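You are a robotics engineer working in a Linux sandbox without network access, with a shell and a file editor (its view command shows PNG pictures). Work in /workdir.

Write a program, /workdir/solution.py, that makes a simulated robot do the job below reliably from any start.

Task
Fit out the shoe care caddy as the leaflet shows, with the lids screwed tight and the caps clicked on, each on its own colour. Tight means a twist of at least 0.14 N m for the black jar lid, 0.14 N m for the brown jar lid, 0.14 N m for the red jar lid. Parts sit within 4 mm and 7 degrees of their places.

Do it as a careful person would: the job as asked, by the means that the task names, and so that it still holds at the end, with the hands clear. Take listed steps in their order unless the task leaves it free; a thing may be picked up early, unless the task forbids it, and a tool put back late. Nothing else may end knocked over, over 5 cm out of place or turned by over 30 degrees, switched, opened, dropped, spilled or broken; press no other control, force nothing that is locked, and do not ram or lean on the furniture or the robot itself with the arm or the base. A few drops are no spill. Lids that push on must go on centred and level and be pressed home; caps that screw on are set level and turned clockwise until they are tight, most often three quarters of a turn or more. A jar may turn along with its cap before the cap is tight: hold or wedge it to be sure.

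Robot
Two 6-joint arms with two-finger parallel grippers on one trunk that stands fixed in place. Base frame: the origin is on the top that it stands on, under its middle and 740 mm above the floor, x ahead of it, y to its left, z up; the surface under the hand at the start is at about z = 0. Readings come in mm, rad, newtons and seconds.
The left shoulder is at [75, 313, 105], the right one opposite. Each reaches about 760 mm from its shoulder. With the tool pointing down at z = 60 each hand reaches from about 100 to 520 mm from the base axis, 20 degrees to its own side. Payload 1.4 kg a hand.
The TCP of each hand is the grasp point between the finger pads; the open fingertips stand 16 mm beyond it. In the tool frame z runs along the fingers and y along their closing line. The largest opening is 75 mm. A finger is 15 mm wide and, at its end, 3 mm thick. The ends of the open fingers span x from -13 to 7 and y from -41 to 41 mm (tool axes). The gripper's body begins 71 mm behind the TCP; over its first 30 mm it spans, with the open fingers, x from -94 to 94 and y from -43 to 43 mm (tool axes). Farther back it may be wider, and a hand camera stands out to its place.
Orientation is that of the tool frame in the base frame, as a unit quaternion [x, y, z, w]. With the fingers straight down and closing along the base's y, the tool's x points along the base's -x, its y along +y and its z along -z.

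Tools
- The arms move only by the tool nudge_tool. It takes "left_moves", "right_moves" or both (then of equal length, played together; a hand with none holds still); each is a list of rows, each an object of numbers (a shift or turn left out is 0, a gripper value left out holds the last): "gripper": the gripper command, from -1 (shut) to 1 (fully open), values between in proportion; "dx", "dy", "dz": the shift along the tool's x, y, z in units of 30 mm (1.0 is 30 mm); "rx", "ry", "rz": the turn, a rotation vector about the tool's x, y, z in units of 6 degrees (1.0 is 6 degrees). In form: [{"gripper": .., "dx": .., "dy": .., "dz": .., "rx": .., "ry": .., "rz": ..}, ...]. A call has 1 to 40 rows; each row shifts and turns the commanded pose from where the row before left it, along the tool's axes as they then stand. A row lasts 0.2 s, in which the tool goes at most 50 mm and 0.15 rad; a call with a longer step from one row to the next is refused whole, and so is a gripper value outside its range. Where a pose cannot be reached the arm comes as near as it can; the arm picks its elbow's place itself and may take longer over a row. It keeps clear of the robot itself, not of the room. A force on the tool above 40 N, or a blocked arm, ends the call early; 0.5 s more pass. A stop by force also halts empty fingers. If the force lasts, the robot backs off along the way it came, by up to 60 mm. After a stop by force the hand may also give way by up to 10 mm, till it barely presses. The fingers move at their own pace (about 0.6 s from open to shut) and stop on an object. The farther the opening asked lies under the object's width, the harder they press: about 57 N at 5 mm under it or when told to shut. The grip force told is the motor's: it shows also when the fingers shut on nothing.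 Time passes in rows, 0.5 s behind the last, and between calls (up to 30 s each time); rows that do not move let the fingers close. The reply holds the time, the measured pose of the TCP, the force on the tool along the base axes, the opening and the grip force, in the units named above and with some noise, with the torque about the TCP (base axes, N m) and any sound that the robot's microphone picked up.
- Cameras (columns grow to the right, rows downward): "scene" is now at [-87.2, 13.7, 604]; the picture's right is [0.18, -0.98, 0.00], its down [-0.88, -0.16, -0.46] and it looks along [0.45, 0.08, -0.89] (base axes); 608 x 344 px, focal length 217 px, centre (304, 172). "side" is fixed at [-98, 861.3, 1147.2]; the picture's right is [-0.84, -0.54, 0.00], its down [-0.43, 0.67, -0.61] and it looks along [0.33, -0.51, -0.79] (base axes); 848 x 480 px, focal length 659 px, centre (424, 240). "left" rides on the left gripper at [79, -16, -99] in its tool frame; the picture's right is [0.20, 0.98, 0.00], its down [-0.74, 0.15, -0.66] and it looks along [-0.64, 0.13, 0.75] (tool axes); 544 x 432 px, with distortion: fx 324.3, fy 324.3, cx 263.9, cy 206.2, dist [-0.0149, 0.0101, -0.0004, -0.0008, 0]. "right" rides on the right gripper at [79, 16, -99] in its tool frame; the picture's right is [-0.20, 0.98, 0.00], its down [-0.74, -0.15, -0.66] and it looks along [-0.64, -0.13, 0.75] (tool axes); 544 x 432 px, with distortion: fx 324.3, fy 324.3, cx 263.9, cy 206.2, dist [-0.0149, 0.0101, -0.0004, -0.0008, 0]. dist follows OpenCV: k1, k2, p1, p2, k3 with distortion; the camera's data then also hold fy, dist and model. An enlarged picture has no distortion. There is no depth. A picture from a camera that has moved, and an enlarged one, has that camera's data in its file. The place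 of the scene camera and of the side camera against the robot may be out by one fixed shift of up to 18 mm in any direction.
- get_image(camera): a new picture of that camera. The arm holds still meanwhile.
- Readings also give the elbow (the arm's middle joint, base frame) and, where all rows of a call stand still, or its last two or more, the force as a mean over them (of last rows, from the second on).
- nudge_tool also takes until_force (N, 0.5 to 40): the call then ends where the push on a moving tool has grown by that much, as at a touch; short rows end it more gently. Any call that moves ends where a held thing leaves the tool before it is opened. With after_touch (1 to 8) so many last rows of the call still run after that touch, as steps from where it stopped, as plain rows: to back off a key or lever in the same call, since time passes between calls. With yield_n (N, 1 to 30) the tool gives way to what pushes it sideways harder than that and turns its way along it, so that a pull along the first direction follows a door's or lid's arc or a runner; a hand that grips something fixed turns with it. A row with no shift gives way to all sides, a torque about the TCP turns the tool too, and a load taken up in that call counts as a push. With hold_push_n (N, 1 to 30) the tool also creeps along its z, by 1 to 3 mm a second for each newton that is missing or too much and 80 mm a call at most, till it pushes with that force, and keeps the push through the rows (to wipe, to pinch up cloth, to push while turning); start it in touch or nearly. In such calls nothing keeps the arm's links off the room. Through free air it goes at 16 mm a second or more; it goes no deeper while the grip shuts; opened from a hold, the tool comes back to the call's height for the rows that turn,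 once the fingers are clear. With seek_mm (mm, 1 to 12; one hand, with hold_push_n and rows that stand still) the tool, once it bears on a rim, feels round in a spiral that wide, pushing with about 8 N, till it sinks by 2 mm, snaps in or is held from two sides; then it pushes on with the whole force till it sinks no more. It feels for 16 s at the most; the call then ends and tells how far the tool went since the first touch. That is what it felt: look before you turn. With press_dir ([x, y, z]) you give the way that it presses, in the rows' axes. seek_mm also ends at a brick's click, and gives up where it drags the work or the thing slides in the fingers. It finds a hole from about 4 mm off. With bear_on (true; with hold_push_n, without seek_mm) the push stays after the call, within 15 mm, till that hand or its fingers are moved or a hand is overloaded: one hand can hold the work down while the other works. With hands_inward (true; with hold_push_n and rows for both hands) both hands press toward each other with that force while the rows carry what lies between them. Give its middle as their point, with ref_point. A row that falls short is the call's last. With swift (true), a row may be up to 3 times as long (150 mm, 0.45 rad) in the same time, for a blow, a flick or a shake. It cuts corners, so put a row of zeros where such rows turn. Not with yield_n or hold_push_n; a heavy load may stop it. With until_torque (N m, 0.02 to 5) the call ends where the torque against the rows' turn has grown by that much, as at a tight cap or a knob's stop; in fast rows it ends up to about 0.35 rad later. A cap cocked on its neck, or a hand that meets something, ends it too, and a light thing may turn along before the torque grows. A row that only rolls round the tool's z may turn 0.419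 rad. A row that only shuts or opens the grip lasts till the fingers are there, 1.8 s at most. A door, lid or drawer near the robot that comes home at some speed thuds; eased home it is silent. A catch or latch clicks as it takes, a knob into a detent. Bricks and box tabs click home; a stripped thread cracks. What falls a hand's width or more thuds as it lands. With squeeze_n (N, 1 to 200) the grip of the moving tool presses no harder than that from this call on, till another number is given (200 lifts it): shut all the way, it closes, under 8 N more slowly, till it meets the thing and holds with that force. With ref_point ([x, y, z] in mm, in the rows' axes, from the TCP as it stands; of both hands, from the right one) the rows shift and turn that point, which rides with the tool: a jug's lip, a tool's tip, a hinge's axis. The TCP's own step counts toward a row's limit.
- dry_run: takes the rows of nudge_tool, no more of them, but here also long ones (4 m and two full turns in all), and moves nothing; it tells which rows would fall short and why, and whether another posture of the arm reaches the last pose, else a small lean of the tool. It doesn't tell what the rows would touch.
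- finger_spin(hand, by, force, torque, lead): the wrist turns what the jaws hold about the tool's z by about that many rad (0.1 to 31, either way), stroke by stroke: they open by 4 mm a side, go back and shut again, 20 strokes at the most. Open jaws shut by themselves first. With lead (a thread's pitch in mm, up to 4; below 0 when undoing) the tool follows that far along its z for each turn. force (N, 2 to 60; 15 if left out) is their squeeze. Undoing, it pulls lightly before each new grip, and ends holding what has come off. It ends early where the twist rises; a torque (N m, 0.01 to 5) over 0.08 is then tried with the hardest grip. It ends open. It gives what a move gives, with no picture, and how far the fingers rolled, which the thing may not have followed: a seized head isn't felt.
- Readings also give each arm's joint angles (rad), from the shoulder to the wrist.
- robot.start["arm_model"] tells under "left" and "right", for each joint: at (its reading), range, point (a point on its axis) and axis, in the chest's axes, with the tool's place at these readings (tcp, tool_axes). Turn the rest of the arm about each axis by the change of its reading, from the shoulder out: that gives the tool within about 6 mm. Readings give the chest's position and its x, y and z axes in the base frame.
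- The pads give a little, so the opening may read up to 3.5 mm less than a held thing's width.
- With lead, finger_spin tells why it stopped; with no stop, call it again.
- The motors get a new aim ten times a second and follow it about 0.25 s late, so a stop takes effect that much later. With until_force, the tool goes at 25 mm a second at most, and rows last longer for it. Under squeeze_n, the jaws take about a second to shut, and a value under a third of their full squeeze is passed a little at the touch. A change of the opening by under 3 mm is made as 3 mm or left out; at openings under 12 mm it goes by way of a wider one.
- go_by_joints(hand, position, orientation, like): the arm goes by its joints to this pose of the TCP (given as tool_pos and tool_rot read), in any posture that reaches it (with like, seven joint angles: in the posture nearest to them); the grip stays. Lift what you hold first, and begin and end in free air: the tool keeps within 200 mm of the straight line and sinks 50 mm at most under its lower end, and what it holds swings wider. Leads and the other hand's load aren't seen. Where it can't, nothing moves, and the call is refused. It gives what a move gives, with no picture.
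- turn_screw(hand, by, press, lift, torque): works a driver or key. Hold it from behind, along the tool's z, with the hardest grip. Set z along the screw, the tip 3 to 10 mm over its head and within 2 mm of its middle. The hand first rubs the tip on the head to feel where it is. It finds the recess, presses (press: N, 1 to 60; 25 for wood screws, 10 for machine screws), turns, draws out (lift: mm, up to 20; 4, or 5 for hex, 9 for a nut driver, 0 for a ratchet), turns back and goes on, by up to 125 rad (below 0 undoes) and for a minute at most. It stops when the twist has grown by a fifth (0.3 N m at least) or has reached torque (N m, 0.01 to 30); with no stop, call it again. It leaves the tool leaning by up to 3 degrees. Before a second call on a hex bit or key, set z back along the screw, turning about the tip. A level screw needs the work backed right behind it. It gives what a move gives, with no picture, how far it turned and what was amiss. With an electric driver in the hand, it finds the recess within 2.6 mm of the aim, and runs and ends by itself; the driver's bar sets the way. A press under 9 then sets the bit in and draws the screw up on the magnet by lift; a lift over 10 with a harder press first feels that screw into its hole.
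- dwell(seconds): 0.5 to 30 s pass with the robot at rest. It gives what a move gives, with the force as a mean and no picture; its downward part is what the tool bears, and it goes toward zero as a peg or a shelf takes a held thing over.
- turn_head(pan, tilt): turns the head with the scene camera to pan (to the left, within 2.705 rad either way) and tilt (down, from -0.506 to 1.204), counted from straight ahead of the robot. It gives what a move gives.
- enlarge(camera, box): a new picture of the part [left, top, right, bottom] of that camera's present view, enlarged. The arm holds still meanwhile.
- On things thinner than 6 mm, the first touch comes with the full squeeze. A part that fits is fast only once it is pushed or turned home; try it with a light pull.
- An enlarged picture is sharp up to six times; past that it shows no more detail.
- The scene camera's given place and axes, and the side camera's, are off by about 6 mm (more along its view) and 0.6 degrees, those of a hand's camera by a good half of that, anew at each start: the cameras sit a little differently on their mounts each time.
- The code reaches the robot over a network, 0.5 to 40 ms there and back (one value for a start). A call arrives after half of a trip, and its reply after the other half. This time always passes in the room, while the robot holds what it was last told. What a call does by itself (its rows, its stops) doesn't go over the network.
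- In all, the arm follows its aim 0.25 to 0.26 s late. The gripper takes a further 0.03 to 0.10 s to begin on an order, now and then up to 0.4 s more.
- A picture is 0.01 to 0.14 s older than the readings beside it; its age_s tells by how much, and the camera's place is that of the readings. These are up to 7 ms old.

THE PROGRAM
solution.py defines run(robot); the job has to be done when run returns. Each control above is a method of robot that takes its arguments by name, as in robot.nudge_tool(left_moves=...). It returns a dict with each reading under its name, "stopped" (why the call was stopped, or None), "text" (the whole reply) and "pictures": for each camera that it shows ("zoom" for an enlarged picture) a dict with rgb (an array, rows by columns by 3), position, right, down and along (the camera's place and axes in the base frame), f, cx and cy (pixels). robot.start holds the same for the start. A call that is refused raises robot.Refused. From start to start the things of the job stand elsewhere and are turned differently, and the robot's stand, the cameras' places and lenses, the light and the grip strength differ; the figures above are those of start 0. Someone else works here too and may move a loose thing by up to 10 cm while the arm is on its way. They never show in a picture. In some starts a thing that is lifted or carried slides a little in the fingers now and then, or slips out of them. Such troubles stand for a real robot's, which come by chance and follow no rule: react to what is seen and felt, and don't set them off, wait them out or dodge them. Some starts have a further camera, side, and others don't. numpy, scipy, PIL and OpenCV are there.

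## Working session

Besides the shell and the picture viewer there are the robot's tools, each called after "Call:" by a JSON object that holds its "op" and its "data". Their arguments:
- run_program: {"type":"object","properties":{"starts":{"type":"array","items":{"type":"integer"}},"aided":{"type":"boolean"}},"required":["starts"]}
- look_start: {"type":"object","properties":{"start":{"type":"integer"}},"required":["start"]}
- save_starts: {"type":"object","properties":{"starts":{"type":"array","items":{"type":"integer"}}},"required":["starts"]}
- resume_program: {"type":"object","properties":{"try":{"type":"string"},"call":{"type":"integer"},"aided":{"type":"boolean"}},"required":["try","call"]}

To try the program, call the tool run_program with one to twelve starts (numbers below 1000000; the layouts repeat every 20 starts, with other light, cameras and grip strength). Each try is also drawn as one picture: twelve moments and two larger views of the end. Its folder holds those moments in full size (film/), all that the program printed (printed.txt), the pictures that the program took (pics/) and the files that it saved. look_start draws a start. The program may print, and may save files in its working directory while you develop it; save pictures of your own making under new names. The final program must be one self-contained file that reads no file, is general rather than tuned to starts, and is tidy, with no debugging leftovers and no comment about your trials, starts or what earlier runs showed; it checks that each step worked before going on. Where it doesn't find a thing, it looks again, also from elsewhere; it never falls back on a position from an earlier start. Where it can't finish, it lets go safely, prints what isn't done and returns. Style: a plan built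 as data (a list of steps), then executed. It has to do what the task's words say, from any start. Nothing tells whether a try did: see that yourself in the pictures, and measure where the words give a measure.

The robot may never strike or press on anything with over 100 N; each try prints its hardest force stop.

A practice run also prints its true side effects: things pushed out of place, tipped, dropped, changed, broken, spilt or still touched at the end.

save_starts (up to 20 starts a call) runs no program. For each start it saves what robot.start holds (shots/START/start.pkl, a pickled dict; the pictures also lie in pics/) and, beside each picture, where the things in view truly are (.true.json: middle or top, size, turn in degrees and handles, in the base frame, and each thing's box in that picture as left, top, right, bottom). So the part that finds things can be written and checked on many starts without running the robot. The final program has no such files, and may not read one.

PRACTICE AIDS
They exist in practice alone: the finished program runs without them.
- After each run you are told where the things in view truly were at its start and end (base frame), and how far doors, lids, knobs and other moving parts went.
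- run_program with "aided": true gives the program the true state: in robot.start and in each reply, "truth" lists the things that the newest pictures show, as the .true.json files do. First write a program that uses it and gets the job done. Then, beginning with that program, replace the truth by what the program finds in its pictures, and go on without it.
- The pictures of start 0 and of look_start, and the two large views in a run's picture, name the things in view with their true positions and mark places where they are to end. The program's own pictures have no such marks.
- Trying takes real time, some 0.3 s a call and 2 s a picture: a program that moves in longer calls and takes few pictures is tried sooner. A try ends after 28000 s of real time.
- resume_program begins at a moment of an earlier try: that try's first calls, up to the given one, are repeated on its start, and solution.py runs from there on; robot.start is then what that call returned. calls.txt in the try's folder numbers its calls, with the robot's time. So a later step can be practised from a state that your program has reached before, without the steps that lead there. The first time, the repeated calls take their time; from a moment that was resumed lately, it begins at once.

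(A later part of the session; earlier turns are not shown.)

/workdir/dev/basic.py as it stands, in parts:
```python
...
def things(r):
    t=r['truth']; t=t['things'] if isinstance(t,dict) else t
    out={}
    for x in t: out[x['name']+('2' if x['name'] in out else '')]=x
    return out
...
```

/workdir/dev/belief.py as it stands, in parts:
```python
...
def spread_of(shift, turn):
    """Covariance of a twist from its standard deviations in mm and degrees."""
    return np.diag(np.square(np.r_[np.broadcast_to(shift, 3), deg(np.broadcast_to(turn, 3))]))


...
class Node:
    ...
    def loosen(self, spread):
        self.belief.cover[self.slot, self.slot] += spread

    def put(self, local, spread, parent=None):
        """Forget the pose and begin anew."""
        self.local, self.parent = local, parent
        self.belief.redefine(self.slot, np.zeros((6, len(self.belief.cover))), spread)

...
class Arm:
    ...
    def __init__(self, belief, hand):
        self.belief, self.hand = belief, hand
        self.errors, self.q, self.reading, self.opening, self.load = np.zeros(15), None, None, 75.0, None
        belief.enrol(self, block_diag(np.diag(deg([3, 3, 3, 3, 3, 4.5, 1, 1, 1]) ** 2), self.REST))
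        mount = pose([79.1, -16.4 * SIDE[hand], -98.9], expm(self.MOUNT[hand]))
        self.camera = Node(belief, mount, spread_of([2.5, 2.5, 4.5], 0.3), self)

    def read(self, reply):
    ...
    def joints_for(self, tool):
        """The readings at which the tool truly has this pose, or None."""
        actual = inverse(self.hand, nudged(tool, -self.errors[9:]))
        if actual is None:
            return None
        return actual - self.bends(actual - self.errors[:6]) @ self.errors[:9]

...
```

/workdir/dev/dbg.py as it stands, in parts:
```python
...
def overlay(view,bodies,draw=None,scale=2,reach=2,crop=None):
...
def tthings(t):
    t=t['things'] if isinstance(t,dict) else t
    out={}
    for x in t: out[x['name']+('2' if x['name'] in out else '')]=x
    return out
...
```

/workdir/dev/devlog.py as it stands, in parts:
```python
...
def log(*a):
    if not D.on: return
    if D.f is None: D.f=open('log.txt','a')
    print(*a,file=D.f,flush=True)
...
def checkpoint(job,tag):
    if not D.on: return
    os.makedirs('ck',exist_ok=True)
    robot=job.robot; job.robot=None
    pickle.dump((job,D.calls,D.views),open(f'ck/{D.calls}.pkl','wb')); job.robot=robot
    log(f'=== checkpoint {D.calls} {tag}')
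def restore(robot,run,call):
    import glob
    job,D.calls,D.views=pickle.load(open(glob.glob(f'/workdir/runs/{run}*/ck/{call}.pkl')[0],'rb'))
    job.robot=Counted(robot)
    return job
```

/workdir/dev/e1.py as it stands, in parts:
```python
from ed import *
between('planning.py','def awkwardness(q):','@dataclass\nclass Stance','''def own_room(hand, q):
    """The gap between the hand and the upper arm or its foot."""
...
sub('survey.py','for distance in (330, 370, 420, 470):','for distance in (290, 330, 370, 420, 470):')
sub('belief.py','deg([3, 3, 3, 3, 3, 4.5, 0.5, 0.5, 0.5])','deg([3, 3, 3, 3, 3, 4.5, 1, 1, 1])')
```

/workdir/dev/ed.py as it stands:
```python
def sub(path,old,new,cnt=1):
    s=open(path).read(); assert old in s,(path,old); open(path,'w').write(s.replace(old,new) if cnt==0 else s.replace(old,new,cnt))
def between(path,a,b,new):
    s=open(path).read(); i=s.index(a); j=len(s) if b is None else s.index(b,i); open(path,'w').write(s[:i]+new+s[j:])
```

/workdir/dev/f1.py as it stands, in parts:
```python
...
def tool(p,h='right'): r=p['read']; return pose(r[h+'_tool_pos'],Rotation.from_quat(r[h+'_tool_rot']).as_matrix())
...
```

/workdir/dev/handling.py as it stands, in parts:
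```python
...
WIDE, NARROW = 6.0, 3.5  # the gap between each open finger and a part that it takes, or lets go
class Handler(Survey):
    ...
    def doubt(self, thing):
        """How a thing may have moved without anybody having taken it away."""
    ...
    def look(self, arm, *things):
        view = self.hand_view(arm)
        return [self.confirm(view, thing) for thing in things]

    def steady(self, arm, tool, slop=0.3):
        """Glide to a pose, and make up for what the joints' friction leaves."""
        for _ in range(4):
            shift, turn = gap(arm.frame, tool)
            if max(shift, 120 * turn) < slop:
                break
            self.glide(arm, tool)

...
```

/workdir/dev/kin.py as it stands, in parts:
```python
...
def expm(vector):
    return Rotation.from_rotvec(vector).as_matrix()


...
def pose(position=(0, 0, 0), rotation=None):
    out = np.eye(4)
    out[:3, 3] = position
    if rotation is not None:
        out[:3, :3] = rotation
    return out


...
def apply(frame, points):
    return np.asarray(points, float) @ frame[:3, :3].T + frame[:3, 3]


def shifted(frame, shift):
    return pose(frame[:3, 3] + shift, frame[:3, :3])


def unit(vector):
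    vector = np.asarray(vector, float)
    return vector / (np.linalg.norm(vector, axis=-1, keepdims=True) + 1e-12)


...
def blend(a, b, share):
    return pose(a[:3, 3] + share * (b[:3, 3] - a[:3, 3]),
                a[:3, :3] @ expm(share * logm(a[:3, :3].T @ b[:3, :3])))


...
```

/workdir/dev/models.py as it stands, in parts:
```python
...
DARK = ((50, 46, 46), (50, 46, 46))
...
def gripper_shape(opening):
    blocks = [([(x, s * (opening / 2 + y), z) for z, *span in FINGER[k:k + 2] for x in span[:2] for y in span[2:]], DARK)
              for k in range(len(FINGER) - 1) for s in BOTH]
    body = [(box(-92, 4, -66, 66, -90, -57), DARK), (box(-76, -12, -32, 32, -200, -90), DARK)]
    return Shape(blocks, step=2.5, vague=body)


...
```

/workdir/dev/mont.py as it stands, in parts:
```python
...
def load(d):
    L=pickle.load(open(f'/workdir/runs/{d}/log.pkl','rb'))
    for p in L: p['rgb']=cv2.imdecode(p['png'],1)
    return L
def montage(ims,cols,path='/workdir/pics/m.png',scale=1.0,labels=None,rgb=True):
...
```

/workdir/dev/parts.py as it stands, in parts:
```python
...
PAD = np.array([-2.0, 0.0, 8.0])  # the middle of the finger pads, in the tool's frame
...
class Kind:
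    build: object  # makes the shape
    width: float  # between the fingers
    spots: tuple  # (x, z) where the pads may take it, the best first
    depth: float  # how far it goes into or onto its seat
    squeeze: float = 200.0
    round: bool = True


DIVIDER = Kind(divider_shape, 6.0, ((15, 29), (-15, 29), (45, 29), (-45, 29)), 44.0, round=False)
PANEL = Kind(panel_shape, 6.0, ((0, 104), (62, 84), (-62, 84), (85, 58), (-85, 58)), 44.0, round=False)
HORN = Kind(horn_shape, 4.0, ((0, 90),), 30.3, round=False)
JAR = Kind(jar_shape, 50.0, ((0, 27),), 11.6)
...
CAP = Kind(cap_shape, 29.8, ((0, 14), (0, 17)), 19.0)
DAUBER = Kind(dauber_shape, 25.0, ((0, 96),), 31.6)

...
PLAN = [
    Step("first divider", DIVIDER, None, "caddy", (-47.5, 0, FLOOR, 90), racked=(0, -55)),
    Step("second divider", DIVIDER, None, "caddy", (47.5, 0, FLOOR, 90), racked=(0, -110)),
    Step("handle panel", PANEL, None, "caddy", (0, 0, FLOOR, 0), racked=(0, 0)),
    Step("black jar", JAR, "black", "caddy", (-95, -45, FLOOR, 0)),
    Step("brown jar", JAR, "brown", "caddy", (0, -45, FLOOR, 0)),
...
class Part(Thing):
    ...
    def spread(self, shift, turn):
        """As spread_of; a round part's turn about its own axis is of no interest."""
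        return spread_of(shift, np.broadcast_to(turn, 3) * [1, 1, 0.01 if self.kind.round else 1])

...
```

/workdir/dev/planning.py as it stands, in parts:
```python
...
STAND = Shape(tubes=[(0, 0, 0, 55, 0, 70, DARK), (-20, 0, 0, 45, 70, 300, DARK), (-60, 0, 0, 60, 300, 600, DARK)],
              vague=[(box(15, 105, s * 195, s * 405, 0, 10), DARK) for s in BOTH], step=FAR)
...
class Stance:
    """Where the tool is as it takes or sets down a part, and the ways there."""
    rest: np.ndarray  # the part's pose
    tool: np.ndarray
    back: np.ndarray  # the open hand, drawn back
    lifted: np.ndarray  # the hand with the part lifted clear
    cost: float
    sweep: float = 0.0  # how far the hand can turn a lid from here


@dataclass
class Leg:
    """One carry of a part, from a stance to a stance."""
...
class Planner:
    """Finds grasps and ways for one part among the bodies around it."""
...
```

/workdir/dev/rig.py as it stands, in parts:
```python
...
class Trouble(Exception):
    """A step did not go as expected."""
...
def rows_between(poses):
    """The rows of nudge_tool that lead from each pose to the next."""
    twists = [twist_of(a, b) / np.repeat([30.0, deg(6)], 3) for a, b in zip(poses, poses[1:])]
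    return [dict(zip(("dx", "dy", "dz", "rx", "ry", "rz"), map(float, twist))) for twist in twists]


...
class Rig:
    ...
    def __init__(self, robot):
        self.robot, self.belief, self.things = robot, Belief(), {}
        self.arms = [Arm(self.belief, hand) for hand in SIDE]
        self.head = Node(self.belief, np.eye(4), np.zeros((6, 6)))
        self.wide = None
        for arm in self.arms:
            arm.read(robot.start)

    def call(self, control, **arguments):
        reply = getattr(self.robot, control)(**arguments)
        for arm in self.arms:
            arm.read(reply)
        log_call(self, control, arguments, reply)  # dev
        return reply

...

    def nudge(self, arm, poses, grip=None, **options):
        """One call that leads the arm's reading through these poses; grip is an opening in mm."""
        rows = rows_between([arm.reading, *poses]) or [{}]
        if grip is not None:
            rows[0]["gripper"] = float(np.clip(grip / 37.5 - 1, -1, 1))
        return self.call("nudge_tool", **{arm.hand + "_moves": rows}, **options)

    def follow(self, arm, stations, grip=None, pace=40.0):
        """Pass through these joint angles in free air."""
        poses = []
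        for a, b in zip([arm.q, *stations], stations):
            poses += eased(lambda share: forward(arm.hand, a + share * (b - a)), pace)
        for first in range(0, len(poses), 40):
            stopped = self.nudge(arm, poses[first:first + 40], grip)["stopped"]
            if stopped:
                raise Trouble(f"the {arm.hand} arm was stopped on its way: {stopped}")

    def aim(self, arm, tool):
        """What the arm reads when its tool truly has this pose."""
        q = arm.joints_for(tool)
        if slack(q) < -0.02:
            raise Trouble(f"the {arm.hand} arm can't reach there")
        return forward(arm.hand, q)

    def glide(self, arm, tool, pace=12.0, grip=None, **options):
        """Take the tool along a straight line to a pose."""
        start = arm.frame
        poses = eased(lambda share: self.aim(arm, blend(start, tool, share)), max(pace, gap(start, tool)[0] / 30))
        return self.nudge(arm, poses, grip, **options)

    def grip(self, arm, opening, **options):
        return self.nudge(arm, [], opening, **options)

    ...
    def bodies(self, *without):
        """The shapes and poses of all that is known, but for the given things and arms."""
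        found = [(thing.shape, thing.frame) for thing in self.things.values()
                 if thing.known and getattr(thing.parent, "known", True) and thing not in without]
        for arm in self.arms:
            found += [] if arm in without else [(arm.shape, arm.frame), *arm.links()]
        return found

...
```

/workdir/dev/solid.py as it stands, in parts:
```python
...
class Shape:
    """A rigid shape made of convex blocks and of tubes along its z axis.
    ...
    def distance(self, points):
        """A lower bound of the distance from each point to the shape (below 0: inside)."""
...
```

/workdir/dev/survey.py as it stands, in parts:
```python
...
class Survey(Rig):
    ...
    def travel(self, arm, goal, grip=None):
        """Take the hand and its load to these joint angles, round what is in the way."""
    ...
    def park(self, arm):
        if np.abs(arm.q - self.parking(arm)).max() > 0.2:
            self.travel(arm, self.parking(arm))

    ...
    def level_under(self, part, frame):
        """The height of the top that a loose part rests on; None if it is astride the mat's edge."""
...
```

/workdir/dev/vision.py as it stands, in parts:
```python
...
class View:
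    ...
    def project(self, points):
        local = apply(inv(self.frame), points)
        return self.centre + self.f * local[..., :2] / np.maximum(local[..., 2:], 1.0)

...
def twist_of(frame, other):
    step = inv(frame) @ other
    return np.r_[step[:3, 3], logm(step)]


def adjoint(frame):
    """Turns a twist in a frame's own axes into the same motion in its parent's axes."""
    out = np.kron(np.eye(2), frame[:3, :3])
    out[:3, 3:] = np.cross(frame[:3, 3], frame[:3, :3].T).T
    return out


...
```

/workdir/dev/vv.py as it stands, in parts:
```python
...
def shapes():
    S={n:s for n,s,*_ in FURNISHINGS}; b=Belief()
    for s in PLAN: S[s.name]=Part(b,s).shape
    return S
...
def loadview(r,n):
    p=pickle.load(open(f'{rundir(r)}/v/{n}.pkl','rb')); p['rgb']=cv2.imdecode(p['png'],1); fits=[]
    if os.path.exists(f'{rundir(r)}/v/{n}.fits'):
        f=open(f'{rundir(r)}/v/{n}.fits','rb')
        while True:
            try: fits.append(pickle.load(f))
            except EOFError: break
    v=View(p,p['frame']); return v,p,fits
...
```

View /workdir/pics/m.png

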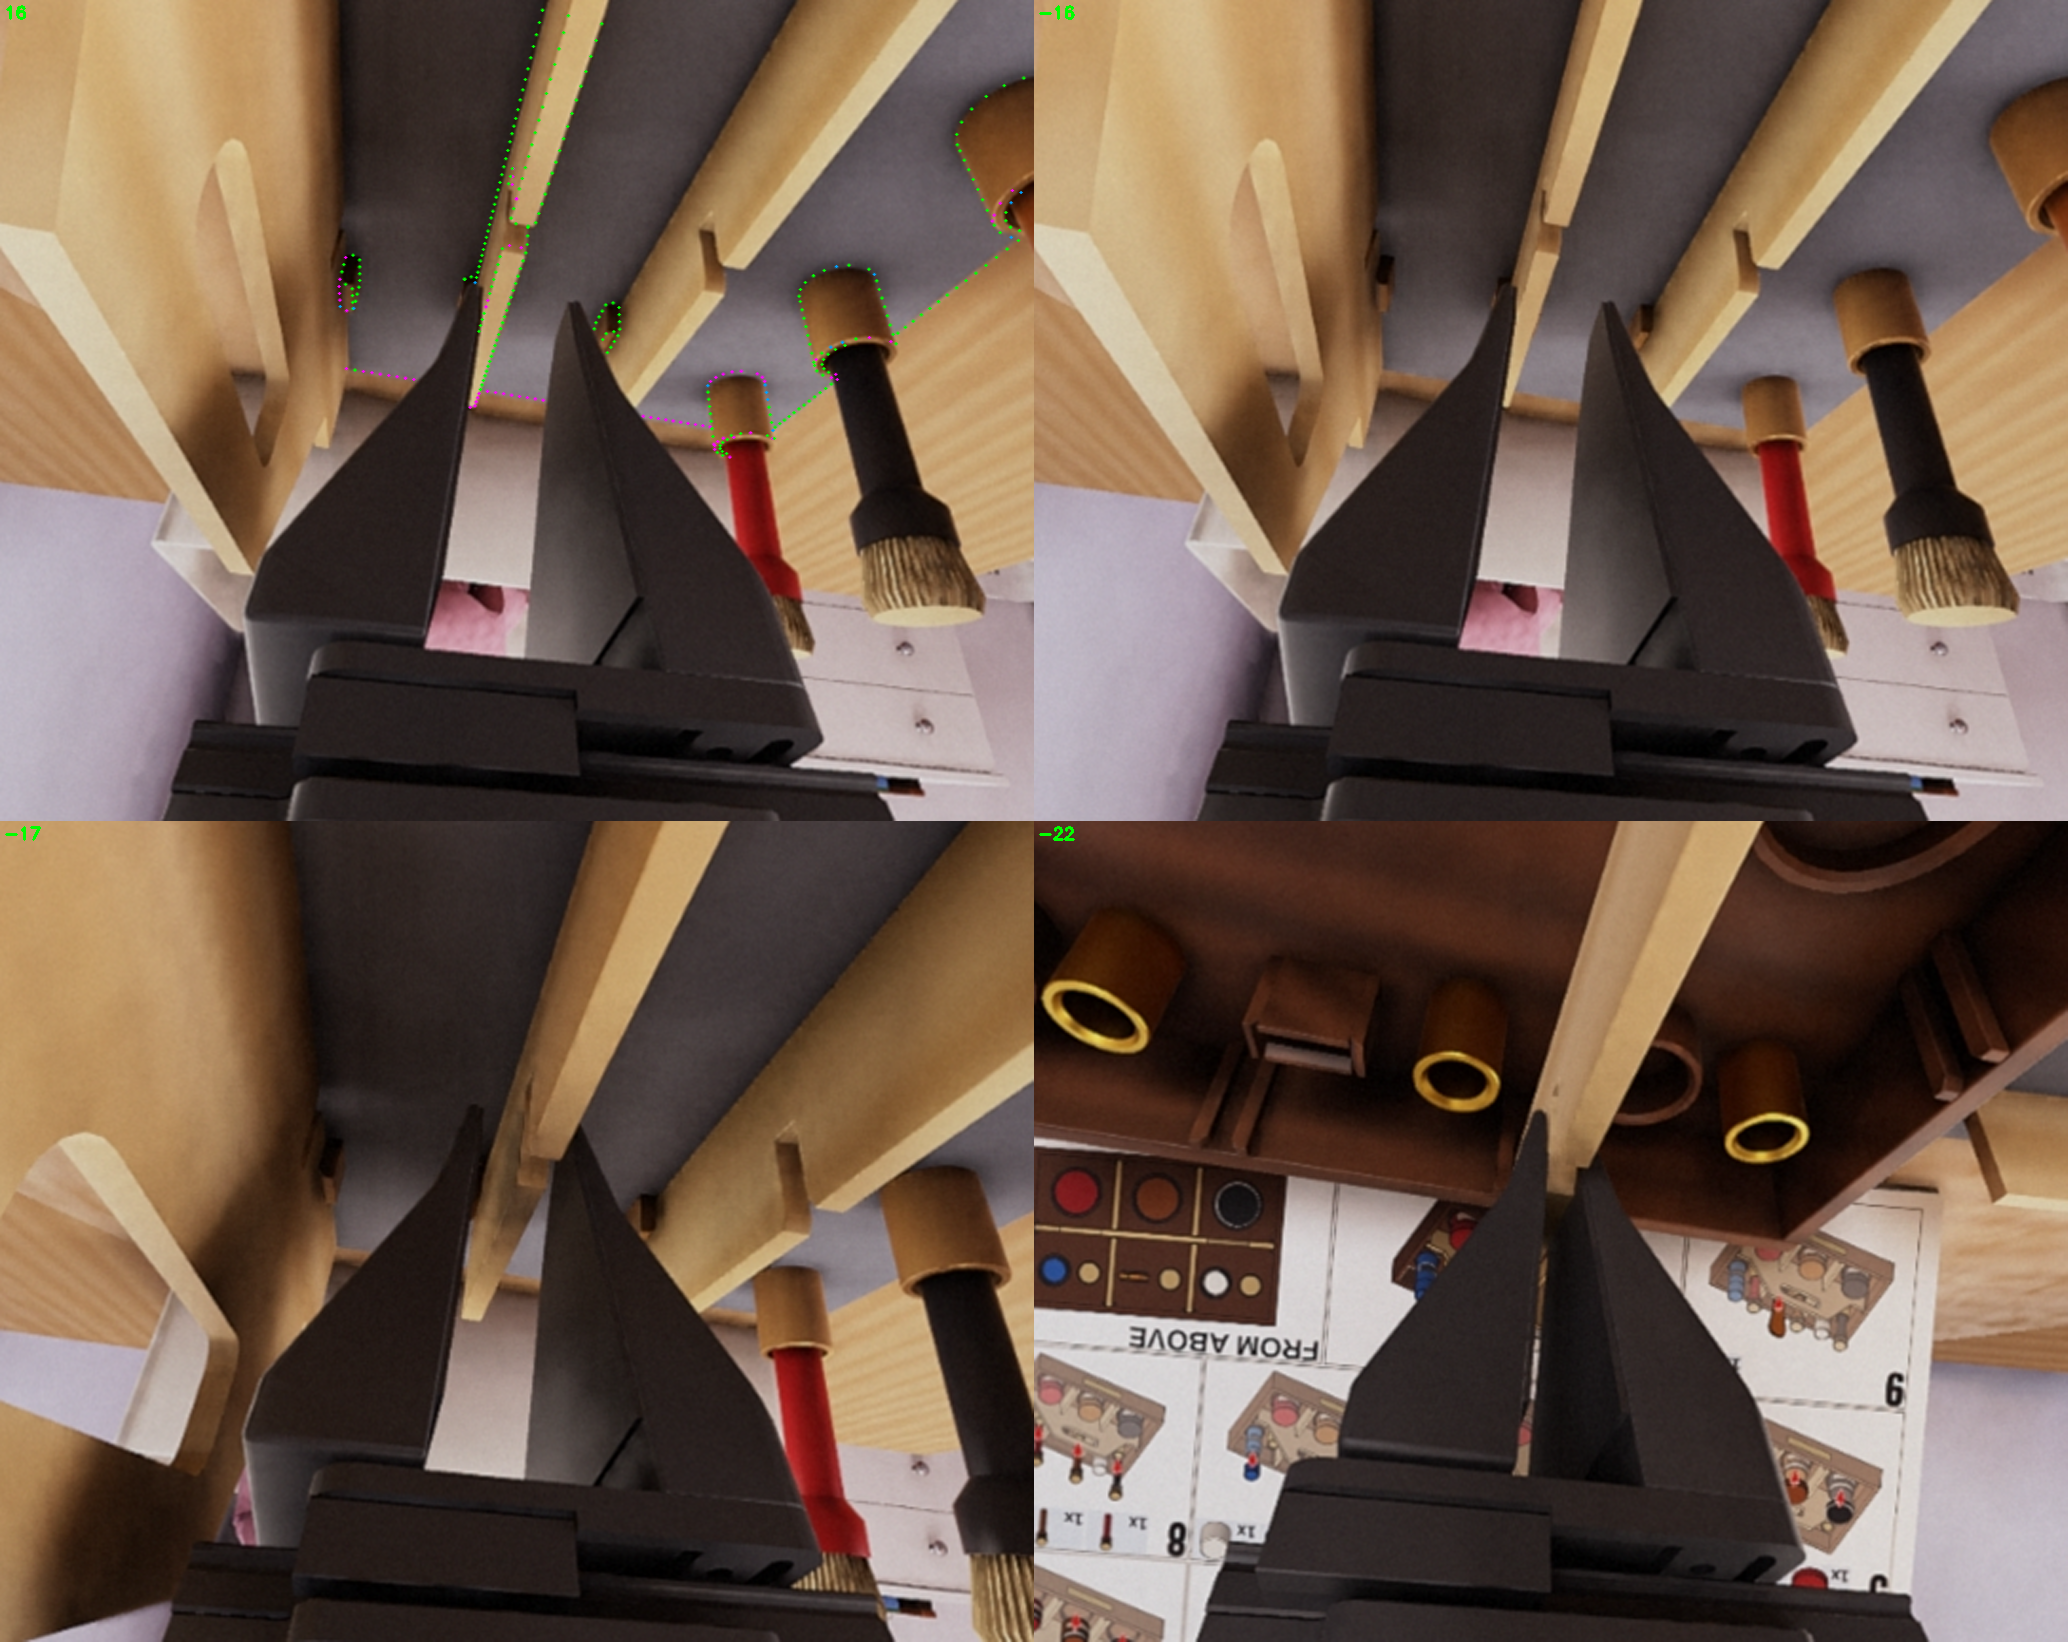

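```bash
cd /workdir/dev; cat > e2.py <<'EOF'
from ed import *
between('rig.py','    def nudge(self','    def follow(self','''    def nudge(self, arm, poses, grip=None, touch=False, **options):
        """One call that leads the arm's reading through these poses; grip is an opening in mm.
        In touch with something, the arm is meant to lag behind its aim."""
        rows = rows_between([arm.aimed, *poses]) or [{}]
        if grip is not None:
            rows[0]["gripper"] = float(np.clip(grip / 37.5 - 1, -1, 1))
        reply = self.call("nudge_tool", **{arm.hand + "_moves": rows}, **options)
        if reply["stopped"] or "hold_push_n" in options:
            arm.aimed = arm.reading
        elif poses:
            scatter = 0.3 + max(np.multiply(gap(arm.aimed, poses[-1]), [1, 300])) / 150
            arm.aimed = blend(poses[-1], arm.reading, 0.0 if touch else min(scatter, 1.0))
        return reply

''')
sub('rig.py','''        start = arm.frame
''','''        start = arm.frame @ inv(arm.reading) @ arm.aimed
''')
sub('rig.py','''            arm.read(robot.start)
''','''            arm.read(robot.start)
            arm.aimed = arm.reading
''')
sub('belief.py','''self.errors, self.q, self.reading, self.opening, self.load = np.zeros(15), None, None, 75.0, None
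''','''self.errors, self.q, self.reading, self.opening, self.load = np.zeros(15), None, None, 75.0, None
        self.aimed = None  # what it would read in free air under its present command
''')
sub('parts.py','((15, 29), (-15, 29), (45, 29), (-45, 29))','((28, 29), (45, 29), (-15, 29), (-45, 29))')
sub('planning.py','''    cost: float


def holds''','''    cost: float
    base: Thing = None  # what the part is set on; None for the table
    seat: np.ndarray = None  # its pose there


def holds''')
sub('models.py','''    return Shape(blocks, step=2.5, vague=body)''','''    body.append((box(-12, 85, -18, 18, -150, -112), DARK))
    return Shape(blocks, step=2.5, vague=body)''')
between('handling.py','    def steady(',None,'''    # ---- planning

    def spots(self, part):
        """Free places on the table where a part can be stood for a new grasp, the handiest first."""
        places = np.array([(x, y, 20.0) for x in range(150, 500, 25) for y in range(-400, 250, 25)])
        room = np.full(len(places), 70.0)
        for shape, frame in [*self.bodies(part, self.things["mat"], *self.arms), (STAND, np.eye(4))]:
            for z in (4, 20, 45):
                room = np.minimum(room, shape.distance(apply(inv(frame), places * [1, 1, 0] + z * UP)))
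        reach = np.array([np.hypot(places[:, 0] - 60, places[:, 1] - 300 * side) for side in SIDE.values()])
        costs = np.abs(reach - 340).max(0) - 3 * room
        found = []
        for k in np.argsort(costs):
            level = self.level_under(part, pose(places[k]))
            if room[k] > part.kind.width / 2 + 18 and level is not None and (level == 0 or room[k] > 55):
                rest = pose([*places[k, :2], level])
                found += [rest] if all(gap(rest, other)[0] > 70 for other in found) else []
        return found[:7]

    def next_leg(self, part):
        """The carry to make now: to the part's seat, or to a spot from where that is easier."""
        planner, base = Planner(part, self.bodies(part, *self.arms)), self.things[part.step.base]
        rise = 15 if part.parent is None else min(part.kind.depth, 22 if part.kind.depth > 40 else FAR) + 8
        lying = part.frame[2, 2] < 0.7

        def start(arm, hold):
            return planner.stance(arm, hold, part.frame, rise, WIDE)

        def goal(arm, hold):
            stance = planner.turning_stance if part.step.action == "screw" else planner.stance
            return stance(arm, hold, base.frame @ part.seat, part.kind.depth + 14, NARROW)

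        best = planner.leg(self.arms, start, goal, lying)
        bound = np.inf if best is None else best.cost - 10
        if bound > 6 and part.kind.stands:
            for rest in self.spots(part):
                def spot(arm, hold, rest=rest):
                    return planner.stance(arm, hold, rest, 15, WIDE)

                second = planner.leg(self.arms, spot, goal, False, bound)
                first = second and planner.leg(self.arms, start, spot, lying, bound - second.cost)
                if first:
                    best, bound, base = first, first.cost + second.cost - 2, None
        if best is None:
            raise Trouble(f"the {part.name} can't be reached")
        grasp = inv(part.frame) @ best.source.tool
        best.base, best.seat = base, (np.eye(4) if base is None else inv(base.frame)) @ best.target.tool @ inv(grasp)
        log('leg', part.name, best.arm.hand, 'to', base and base.name, 'cost %.1f' % best.cost, 'sweep %.0f' % np.degrees(best.target.sweep), 'hold', inv(best.hold)[:3, 3], inv(best.hold)[:3, 2])  # dev
        return best

    # ---- taking and bringing

    def take(self, part, leg):
        arm, source = leg.arm, leg.source
        grasp, back = inv(part.frame) @ source.tool, inv(source.tool) @ source.back
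        ground = part.parent or self.things["mat"]
        for other in self.arms:
            if other is not arm:
                self.park(other)
        self.travel(arm, arm.joints_for(source.back), min(part.kind.width + 2 * WIDE, 75))
        if not self.look(arm, ground, part)[1].good:
            raise Trouble(f"the {part.name} is not where it was")
        if gap(arm.frame, part.frame @ grasp @ back)[0] > 2.5:
            self.glide(arm, part.frame @ grasp @ back)
        self.glide(arm, part.frame @ grasp, pace=8)
        self.look(arm, arm, ground, part)
        if gap(arm.frame, part.frame @ grasp)[0] > 1.5:
            self.glide(arm, part.frame @ grasp)
        self.grip(arm, 0)
        self.clasp(arm, part)
        self.glide(arm, shifted(arm.frame, source.lifted[:3, 3] - source.tool[:3, 3]), pace=6)
        self.look(arm, part)

    def clasp(self, arm, part):
        """The fingers have shut on a part, which centres it between them."""
        local = inv(arm.frame) @ part.frame
        axis = 2 if part.kind.round else 1
        wanted = unit(local[:3, axis] * ([1, 0, 1] if part.kind.round else [0, 1, 0]))
        local = pose(PAD) @ pose(rotation=expm(np.cross(local[:3, axis], wanted))) @ pose(-PAD) @ local
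        local[1, 3] = 0
        pads = adjoint(inv(local) @ pose(PAD))
        part.put(local, pads @ spread_of([1, 0.3, 1], [0.8, 1.5, 0.8]) @ pads.T + spread_of(0.01, 0.001), arm)
        arm.load = part

    def seat_of(self, leg):
        return leg.seat if leg.base is None else leg.base.frame @ leg.seat

    def over(self, leg, height):
        """The tool's pose that holds the part this far over its seat."""
        return shifted(self.seat_of(leg), height * UP) @ inv(leg.arm.load.local)

    def height(self, leg):
        return leg.arm.load.frame[2, 3] - self.seat_of(leg)[2, 3]

    def bring(self, part, leg):
        """Carry the part to just over its seat."""
        arm, depth = leg.arm, part.kind.depth
        self.travel(arm, arm.joints_for(self.over(leg, depth + 16)))
        part.loosen(self.doubt(part) / 30)
        for height in (depth + 8, depth + 3):
            self.look(arm, part, self.things["caddy"], *([leg.base] if isinstance(leg.base, Part) else []))
            log('rel', twist_of(self.seat_of(leg), part.frame) * [1, 1, 1, 57, 57, 57])  # dev
            self.glide(arm, self.over(leg, height), pace=4)

    def lower(self, leg, height, pace=2.5, **options):
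        self.glide(leg.arm, self.over(leg, height), pace, touch=True, **options)
        log('lower', round(height, 1), twist_of(self.seat_of(leg), leg.arm.load.frame) * [1, 1, 1, 57, 57, 57])  # dev
        return self.height(leg)

    def insert(self, part, leg):
        arm, depth = leg.arm, part.kind.depth
        for height in np.linspace(depth - 7, -3, int(depth / 10) + 2):
            if self.lower(leg, height) > max(height + 5, 2.5):
                raise Trouble(f"the {part.name} is stuck")
        self.lower(leg, 0)

    def release(self, part, leg):
        arm = leg.arm
        self.grip(arm, max(part.kind.width + 2 * NARROW, 13))
        arm.load = None
        part.put(leg.seat, part.spread([0.5, 0.5, 0.3], 0.5), leg.base)
        self.things["caddy"].loosen(spread_of([2, 2, 0], [0, 0, 1]))
        self.glide(arm, arm.frame @ inv(leg.target.tool) @ leg.target.back, pace=8)
        self.look(arm, self.things["caddy"], part)
        log('seated', part.name, twist_of(leg.seat, part.local) * [1, 1, 1, 57, 57, 57])  # dev
''')
sub('parts.py','''    round: bool = True
''','''    round: bool = True
    stands: bool = True  # on the bare table
''')
sub('parts.py','44.0, round=False)','44.0, round=False, stands=False)',0)
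sub('parts.py','30.3, round=False)','30.3, round=False, stands=False)')
sub('parts.py','((0, 96),), 31.6)','((0, 96),), 31.6, stands=False)')
EOF
python e2.py; cat > ../solution.py <<'EOF'
import os
os.environ['OMP_NUM_THREADS']='1'
import sys
sys.path.insert(0,'/workdir/dev')
from handling import *
def run(robot):
    s=restore(robot,'013_start12',23)
    for a in s.arms: a.aimed=a.reading
    for step in PLAN:
        s.things[step.name].step=step; s.things[step.name].kind=step.kind
    for step in PLAN[:7]:
        part=s.things[step.name]
        while True:
            leg=s.leg=s.next_leg(part)
            s.take(part,leg); s.bring(part,leg); checkpoint(s,'over '+part.name)
            if step.action!='insert' and leg.base: return
            s.insert(part,leg); s.release(part,leg); checkpoint(s,'done '+part.name)
            if leg.base: break
EOF
```

```text
(no output)
```

Call:
{"op": "resume_program", "data": {"try": "runs/013_start12", "call": 23, "aided": true}}

```text
start 12: the program crashed; ended at 182 s after 49 calls; force stops 0; side effects: none; picture: runs/016_start12/film.png
truly, at the start (base frame, mm): shoe care caddy middle [330.0, 9.0, 25.0], turned -96.0 degrees; slotted divider middle [337.0, 333.0, 29.0], turned -90.0 degrees; slotted divider middle [282.0, 333.0, 29.0], turned -90.0 degrees; handle panel middle [392.0, 333.0, 66.0], turned -90.0 degrees; black dauber middle [215.0, 368.0, 64.0], turned -90.0 degrees; brown dauber middle [215.0, 298.0, 64.0], turned -90.0 degrees; red dauber middle [215.0, 438.0, 64.0], turned -90.0 degrees; shoe horn middle [215.0, 233.0, 64.0], turned -90.0 degrees; black polish jar middle [293.0, -210.0, 31.0], turned -90.0 degrees; brown polish jar middle [293.0, -293.0, 31.0],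 turned -90.0 degrees; red polish jar middle [280.0, -363.0, 31.0], turned 16.0 degrees; white cleaner bottle middle [378.0, -323.0, 55.0], turned -90.0 degrees; blue gloss bottle middle [374.0, -394.0, 55.0], turned 24.0 degrees; black jar lid middle [170.0, -284.0, 15.0], turned -80.0 degrees; brown jar lid middle [193.0, -382.0, 16.0], turned -156.0 degrees; red jar lid middle [210.0, -210.0, 16.0], turned -90.0 degrees
truly, at the end (base frame, mm): shoe care caddy middle [330.0, 9.0, 25.0], turned -96.0 degrees; slotted divider middle [336.0, 56.0, 29.0], turned 174.0 degrees; slotted divider middle [326.0, -38.0, 29.0], turned 174.0 degrees; handle panel middle [392.0, 333.0, 66.0], turned -90.0 degrees; black dauber middle [215.0, 368.0, 64.0], turned -90.0 degrees; brown dauber middle [215.0, 298.0, 64.0], turned -90.0 degrees; red dauber middle [215.0, 438.0, 64.0], turned -90.0 degrees; shoe horn middle [215.0, 233.0, 64.0], turned -90.0 degrees; black polish jar middle [293.0, -210.0, 31.0], turned -90.0 degrees; brown polish jar middle [293.0, -293.0, 31.0], turned -90.0 degrees; red polish jar middle [280.0, -363.0, 31.0], turned 16.0 degrees; white cleaner bottle middle [378.0, -323.0, 55.0], turned -90.0 degrees; blue gloss bottle middle [374.0, -394.0, 55.0], turned 24.0 degrees; black jar lid middle [170.0, -284.0, 15.0], turned -80.0 degrees; brown jar lid middle [193.0, -382.0, 16.0], turned -156.0 degrees; red jar lid middle [210.0, -210.0, 16.0], turned -90.0 degrees
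Traceback (most recent call last):
  File "solution.py", line 15, in run
    s.take(part,leg); s.bring(part,leg); checkpoint(s,'over '+part.name)
    ~~~~~~^^^^^^^^^^
  File "/workdir/dev/handling.py", line 98, in take
    raise Trouble(f"the {part.name} is not where it was")
rig.Trouble: the handle panel is not where it was
```

```bash
cd /workdir/dev; cat > lg <<'EOF'
#!/bin/bash
# lg run [from-pattern] : compact log
f=$(ls -d /workdir/runs/$1* | head -1)/log.txt
sed -n "/${2:-.}/,\$p" $f | sed -E 's/ +/ /g; s/\[ /[/g; s/ \]/]/g; s/ cpu=[0-9]+ wall=[0-9]+//; s/ nudge//' | cut -c1-${W:-190}
EOF
chmod +x lg; ./lg 016 | grep -v "^view"; OMP_NUM_THREADS=1 python vv.py 016_start12 "[21,27,28]" 3 1.25
```

```text
leg first divider left to caddy cost 5.0 sweep 0 hold [-18.36 0. 36.53] [0.17 0. -0.98]
#24 t=106.6 l n=24 g=18.0 tool=[337.15 308.76 88.81] F=[-0.1 0.7 0.2] M=[-0.03 0.04 0.02] w=18.5 ff=0.1 
 fit v16 rack: share 0.65 n 213 blur 4.0 d [-4.36 0.3 0.23] [0.02 0.74 0.15] chi 3.3
 fit v16 rack: share 0.62 n 212 blur 16.3 d [-4.66 0.28 0.39] [0.09 0.73 0.26] chi 2.6
 fit v16 first divider: share 0.87 n 134 blur 3.7 d [0.4 -0.03 -0.] [0.71 0.64 -0.34] chi 0.7
#26 t=108.2 l n=1 tool=[334.78 311.1 85.18] F=[0.5 -1.2 0.5] M=[-0.04 0.01 -0.03] w=18.5 ff=0.0 
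#27 t=110.4 l n=8 tool=[336.21 320.09 44.91] F=[1. 0.1 1.] M=[-0.01 -0.01 0.03] w=18.5 ff=0.0 
 fit v17 left: share 0.37 n 127 blur 0.5 d [0.02 0.09 -0.01] [0.1 -0.02 0.18] chi 0.9
 fit v17 rack: share 0.71 n 170 blur 1.3 d [0.2 0.02 0.1] [-0.05 0.23 0.05] chi 1.6
 fit v17 first divider: share 0.69 n 166 blur 0.8 d [-1.16 -0.47 -0.2] [-0.41 1.57 -0.19] chi 2.5
 fit v17 first divider: share 0.68 n 152 blur 10.0 d [-1.32 -0.56 0.01] [-0.65 2.22 -0.36] chi 0.9
#29 t=111.8 l n=1 tool=[336.56 318.87 43.98] F=[0.2 0.5 -0.4] M=[0.01 0.01 0.] w=18.5 ff=0.0 
#30 t=112.8 l n=1 g=0.0 tool=[335.68 318.91 43.62] F=[-0.3 0.7 3.] M=[-0.05 0.01 0.04] w=5.0 ff=57.2 
#31 t=114.7 l n=7 tool=[335.82 318.65 71.68] F=[-0.4 -0.1 0.4] M=[-0.04 -0.01 -0.01] w=5.0 ff=56.9 
 fit v18 first divider: share 0.85 n 84 blur 2.6 d [-0.42 0.54 -0.9] [0.23 0.4 -0.31] chi 1.6
#33 t=121.3 l n=28 tool=[316.81 63.35 101.29] F=[0.4 -0.4 0.5] M=[-0.01 0.03 -0.01] w=5.0 ff=57.0 
 fit v19 first divider: share 0.83 n 83 blur 1.1 d [-0.29 -0.1 -0.03] [-0.16 0.48 -0.26] chi 1.2
 fit v19 caddy: share 0.73 n 714 blur 1.9 d [0.33 -1.37 -2.31] [-0.43 0.25 -0.12] chi 2.8
rel [-2.23 -1.45 60.57 -0.23 0.46 0.03]
#35 t=123.4 l n=4 tool=[314.73 62.83 95.71] F=[-1.1 1. -1.3] M=[0.03 0.02 0.] w=5.0 ff=57.7 
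 fit v20 first divider: share 0.83 n 82 blur 0.4 d [-0.18 -0.02 -0.14] [0.03 0.23 -0.07] chi 0.6
 fit v20 caddy: share 0.72 n 727 blur 0.6 d [-0.35 0.25 0.06] [-0.12 0.18 0.12] chi 2.4
rel [0.56 0.28 52.62 0.12 0.21 -0.08]
#37 t=124.7 l n=2 tool=[313.95 62.2 91.14] F=[0.4 0.7 0.2] M=[0.01 0.01 -0.02] w=5.0 ff=57.8 
=== checkpoint 37 over first divider
#38 t=126.6 l n=7 tool=[314.57 61.82 81.2] F=[0.5 -0.9 0.2] M=[0.01 0. 0.01] w=5.0 ff=57.0 
lower 37.0 [0.46 1.14 38.26 0.21 0.21 -0.2]
#39 t=128.2 l n=5 tool=[314.71 61.75 73.09] F=[-0.1 0. 0.5] M=[0.05 0.01 -0.01] w=5.0 ff=56.9 
lower 29.0 [0.32 1.11 30.15 0.1 0.2 -0.19]
#40 t=129.7 l n=5 tool=[314.66 61.57 65.85] F=[0.2 -0.1 0.2] M=[-0.01 -0.01 0.01] w=5.0 ff=56.2 
lower 21.0 [0.35 1.37 22.91 0.21 0.21 -0.2]
#41 t=131.3 l n=5 tool=[314.6 61.61 57.24] F=[-0.5 -0.2 1.3] M=[0.02 0. 0.02] w=5.0 ff=57.3 
lower 13.0 [0.41 1.33 14.3 0.2 0.2 -0.2]
#42 t=132.9 l n=5 tool=[315.03 62.05 48.43] F=[-0.2 -0.3 -0.2] M=[0.03 0.04 -0.02] w=5.0 ff=56.7 
lower 5.0 [0.04 0.74 5.49 0.09 0.19 -0.08]
#43 t=134.4 l n=5 tool=[315.01 61.96 44.61] F=[0.2 0.1 10.7] M=[0.03 -0.02 0.05] w=5.0 ff=56.8 
lower -3.0 [0.05 0.94 1.66 0.19 0.19 -0.21]
#44 t=135.4 l n=2 tool=[315.2 62.35 45.29] F=[-2.2 0.7 1.] M=[0. -0.16 0.04] w=5.0 ff=56.9 
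lower 0 [-0.1 0.57 2.34 0.31 0.2 -0.1]
#45 t=136.3 l n=1 g=13.0 tool=[314.92 61.96 43.95] F=[0.1 0.4 0.9] M=[0. 0. 0.03] w=13.0 ff=0.2 
#46 t=138.5 l n=8 tool=[307.15 60.99 84.91] F=[0.4 -0.8 -0.3] M=[0. 0.01 -0.03] w=13.0 ff=0.0 
 fit v21 caddy: share 0.72 n 774 blur 4.0 d [1.28 -0.99 0.16] [-0.08 0.08 -0.26] chi 1.2
 fit v21 first divider: share 0.91 n 114 blur 1.5 d [0.01 -0.19 0.08] [0.46 0.03 0.24] chi 1.1
seated first divider [-0.01 -0.18 0.04 0.41 0.03 0.22]
=== checkpoint 47 done first divider
leg second divider left to caddy cost 4.4 sweep 0 hold [-19.62 0. 35.83] [0.34 0. -0.94]
#48 t=144.8 l n=17 g=18.0 tool=[281.34 301.44 87.79] F=[0.2 0. -0.3] M=[0.01 -0.02 -0.03] w=18.1 ff=0.2 
 fit v22 rack: share 0.75 n 254 blur 1.8 d [-2.6 -0.63 -0.64] [0.07 0.4 0.23] chi 3.5
 fit v22 second divider: share 0.83 n 145 blur 4.0 d [0.24 0.46 0.1] [0.76 0.21 -0.11] chi 0.7
#50 t=147.6 l n=9 tool=[279.72 320.11 45.16] F=[-0.7 -0.3 1.5] M=[0.03 0.04 0.03] w=18.1 ff=0.1 
 fit v23 left: share 0.62 n 127 blur 0.4 d [-0. 0.12 -0.08] [0.11 -0.03 0.25] chi 1.6
 fit v23 rack: share 0.61 n 210 blur 1.2 d [-0.46 -0.14 -0.36] [-0.02 0.11 0.05] chi 1.2
 fit v23 rack: share 0.69 n 208 blur 16.8 d [-0.81 -0.59 -0.57] [0.05 0.36 -0.26] chi 2.1
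 fit v23 second divider: share 0.65 n 147 blur 0.9 d [-0.79 -0.13 0.17] [-0.36 0.83 -0.16] chi 1.9
 fit v23 second divider: share 0.66 n 145 blur 11.8 d [-0.71 -0.12 0.62] [-0.63 0.96 -0.23] chi 0.5
#52 t=149.5 l n=1 tool=[280.35 318.63 43.81] F=[-0.6 0.6 0.9] M=[-0.02 0.03 -0.01] w=18.1 ff=0.1 
#53 t=150.5 l n=1 g=0.0 tool=[280.24 318.65 43.91] F=[0.1 0.7 0.6] M=[0.02 -0.01 0.01] w=5.0 ff=56.6 
#54 t=152.6 l n=8 tool=[280.52 318.95 72.67] F=[0.2 0.1 -1.] M=[-0.01 -0.05 -0.01] w=5.0 ff=57.2 
 fit v24 second divider: share 0.72 n 96 blur 3.2 d [-0.16 0.5 -0.32] [0.26 0.79 -0.41] chi 1.3
#56 t=159.2 l n=28 tool=[301.31 -30.97 100.15] F=[0.4 -0.5 0.4] M=[0.03 0.02 -0.01] w=5.0 ff=57.6 
 fit v25 second divider: share 0.90 n 98 blur 1.6 d [-0.28 -0.1 0.55] [-0.3 0.38 -0.16] chi 1.1
 fit v25 caddy: share 0.73 n 800 blur 1.9 d [0.5 0.62 1.23] [-0.28 -0.26 0.34] chi 3.3
rel [2.15 -1.87 56.73 -0.81 0.23 -0.16]
#58 t=161.0 l n=2 tool=[303.2 -33.88 95.12] F=[1.1 -1.5 0.4] M=[0.03 0. -0.02] w=5.0 ff=57.3 
 fit v26 second divider: share 0.88 n 96 blur 0.4 d [0.07 -0.02 0.09] [-0.06 -0.01 0.] chi 0.4
 fit v26 caddy: share 0.72 n 794 blur 0.5 d [-0.08 0.2 -0.31] [-0.29 -0.11 0.21] chi 4.0
rel [0.05 1.48 53.07 -0.15 -0.09 -0.05]
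#60 t=162.5 l n=3 tool=[304.43 -32.97 89.26] F=[-0.1 1.5 0.2] M=[0.04 0. 0.] w=5.0 ff=56.8 
=== checkpoint 60 over second divider
#61 t=164.5 l n=7 tool=[303.53 -32.78 80.09] F=[0.3 -0.9 -0.5] M=[0.01 0. 0.02] w=5.0 ff=57.0 
lower 37.0 [-0.45 0.09 37.87 -0.25 -0. -0.01]
#62 t=166.1 l n=5 tool=[303.6 -32.79 70.97] F=[0.5 0. -0.9] M=[0. 0.04 0.02] w=5.0 ff=57.2 
lower 29.0 [-0.54 0.36 28.76 0.07 0.02 -0.16]
#63 t=167.6 l n=5 tool=[303.39 -32.84 64.79] F=[0.1 0. -0.2] M=[0.03 0.02 0.] w=5.0 ff=57.2 
lower 21.0 [-0.34 0.43 22.58 0.08 0.02 -0.15]
#64 t=169.2 l n=5 tool=[303.67 -33.08 57.1] F=[-0.8 0.1 0.5] M=[0.01 0. 0.03] w=5.0 ff=57.6 
lower 13.0 [-0.63 0.63 14.89 0.08 0.01 -0.14]
#65 t=170.7 l n=5 tool=[304.33 -33.11 48.21] F=[-1.3 -0.5 -0.2] M=[0.03 0.02 0.] w=5.0 ff=57.2 
lower 5.0 [-1.3 0.59 6. 0.09 0. -0.14]
#66 t=172.3 l n=5 tool=[304.13 -33.07 43.86] F=[-0.9 -0.6 9.5] M=[0.09 0.16 0.01] w=5.0 ff=57.5 
lower -3.0 [-1.24 0.56 1.72 0.07 0.23 -0.13]
#67 t=173.2 l n=2 tool=[304.42 -32.88 44.64] F=[-1.5 -0.6 3.5] M=[0.04 -0.16 -0.02] w=5.0 ff=56.7 
lower 0 [-1.51 0.39 2.51 0.2 0.24 -0.03]
#68 t=174.2 l n=1 g=13.0 tool=[304.03 -32.87 43.55] F=[-0.3 0.4 0.3] M=[0.02 0.01 0.04] w=13.0 ff=0.0 
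#69 t=176.3 l n=8 tool=[289.55 -31.78 87.28] F=[0.5 -0.2 -1.2] M=[-0.01 -0.05 -0.01] w=13.0 ff=0.0 
 fit v27 caddy: share 0.75 n 888 blur 3.5 d [1.31 -1.08 0.67] [-0.27 -0.17 -0.06] chi 2.6
 fit v27 second divider: share 0.96 n 116 blur 1.6 d [-0.03 -0.09 0.19] [0.41 -0.11 0.06] chi 1.0
seated second divider [-0.05 -0.08 0.08 0.37 -0.07 0.04]
=== checkpoint 70 done second divider
leg handle panel left to caddy cost 4.8 sweep 0 hold [57.38 0. 90.83] [0.34 0. -0.94]
#71 t=182.1 l n=18 g=18.0 tool=[392.26 371.11 163.03] F=[0.9 0.5 1.5] M=[0.02 0.01 -0.04] w=18.1 ff=0.1 
 fit v28 rack: share 0.84 n 268 blur 1.4 d [-1.78 -0.83 -0.17] [-0.18 0.28 -0.33] chi 3.0
 fit v28 handle panel: share 0.44 n 81 blur 6.4 d [0.27 0.79 -0.03] [-1.3 -0.62 0.18] chi 1.2
 fit v28 handle panel: share 0.45 n 55 blur 14.2 d [-0. -0.05 0.01] [-4.5 0.02 0.55] chi 1.4
```

View /workdir/pics/m.png

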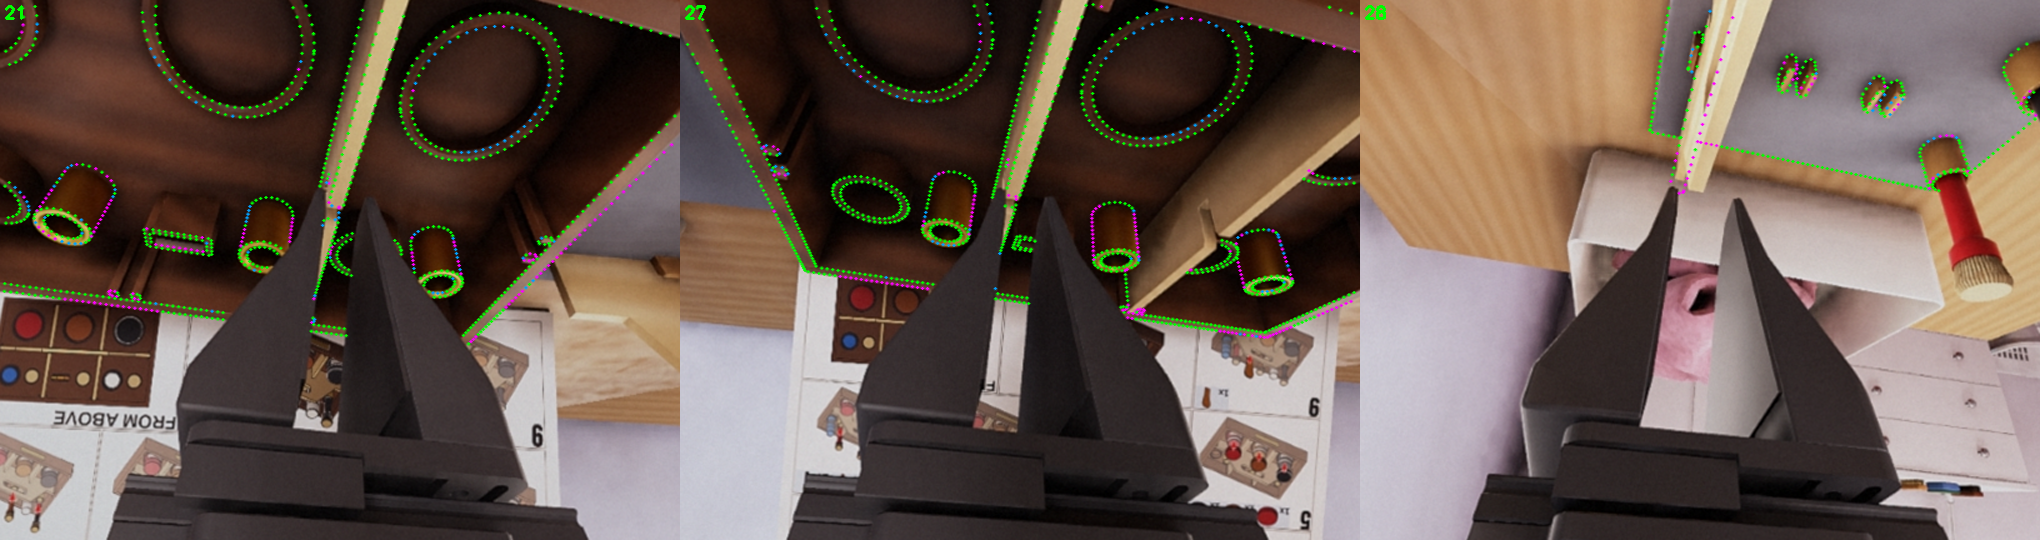

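```bash
cd /workdir/dev; cat > s6.py <<'EOF'
from vv import *
v,p,fits=loadview('016',28); S=shapes()
T=tthings(p['truth']); print(T['handle panel'])
for name,rel,sh,cnt,prior in fits: print(name,sh,cnt)
fr=v.frame@fits[1][4]
crop=(200,0,360,200)
a=overlay(v,[(S['handle panel'],fr)],draw=[],scale=4,crop=crop)
b=a.copy()
pts=S['handle panel'].points; px=v.project(apply(fr,pts))
for q,pp in zip(px,pts): cv2.circle(b,tuple(((q+0.5-crop[:2])*4).astype(int)),2,(255,0,0) if pp[2]>115 else (0,0,255) if pp[2]>60 else (0,160,0),-1)
v2,p2,f2=loadview('013',5)
montage([a,b],2)
print(apply(inv(fr),v.frame[:3,3]))
EOF
OMP_NUM_THREADS=1 python s6.py
```

```text
{'name': 'handle panel', 'centre': [392.0, 333.0, 66.0], 'size': [282.0, 6.0, 116.0], 'yaw': -90.0, 'tilt': 0, 'foot_top_z': [8.0, 124.0]}
rack 0.835820895522388 268
handle panel 0.4444444444444444 81
handle panel 0.45454545454545453 55
[ 70.07  20.85 220.75]
```

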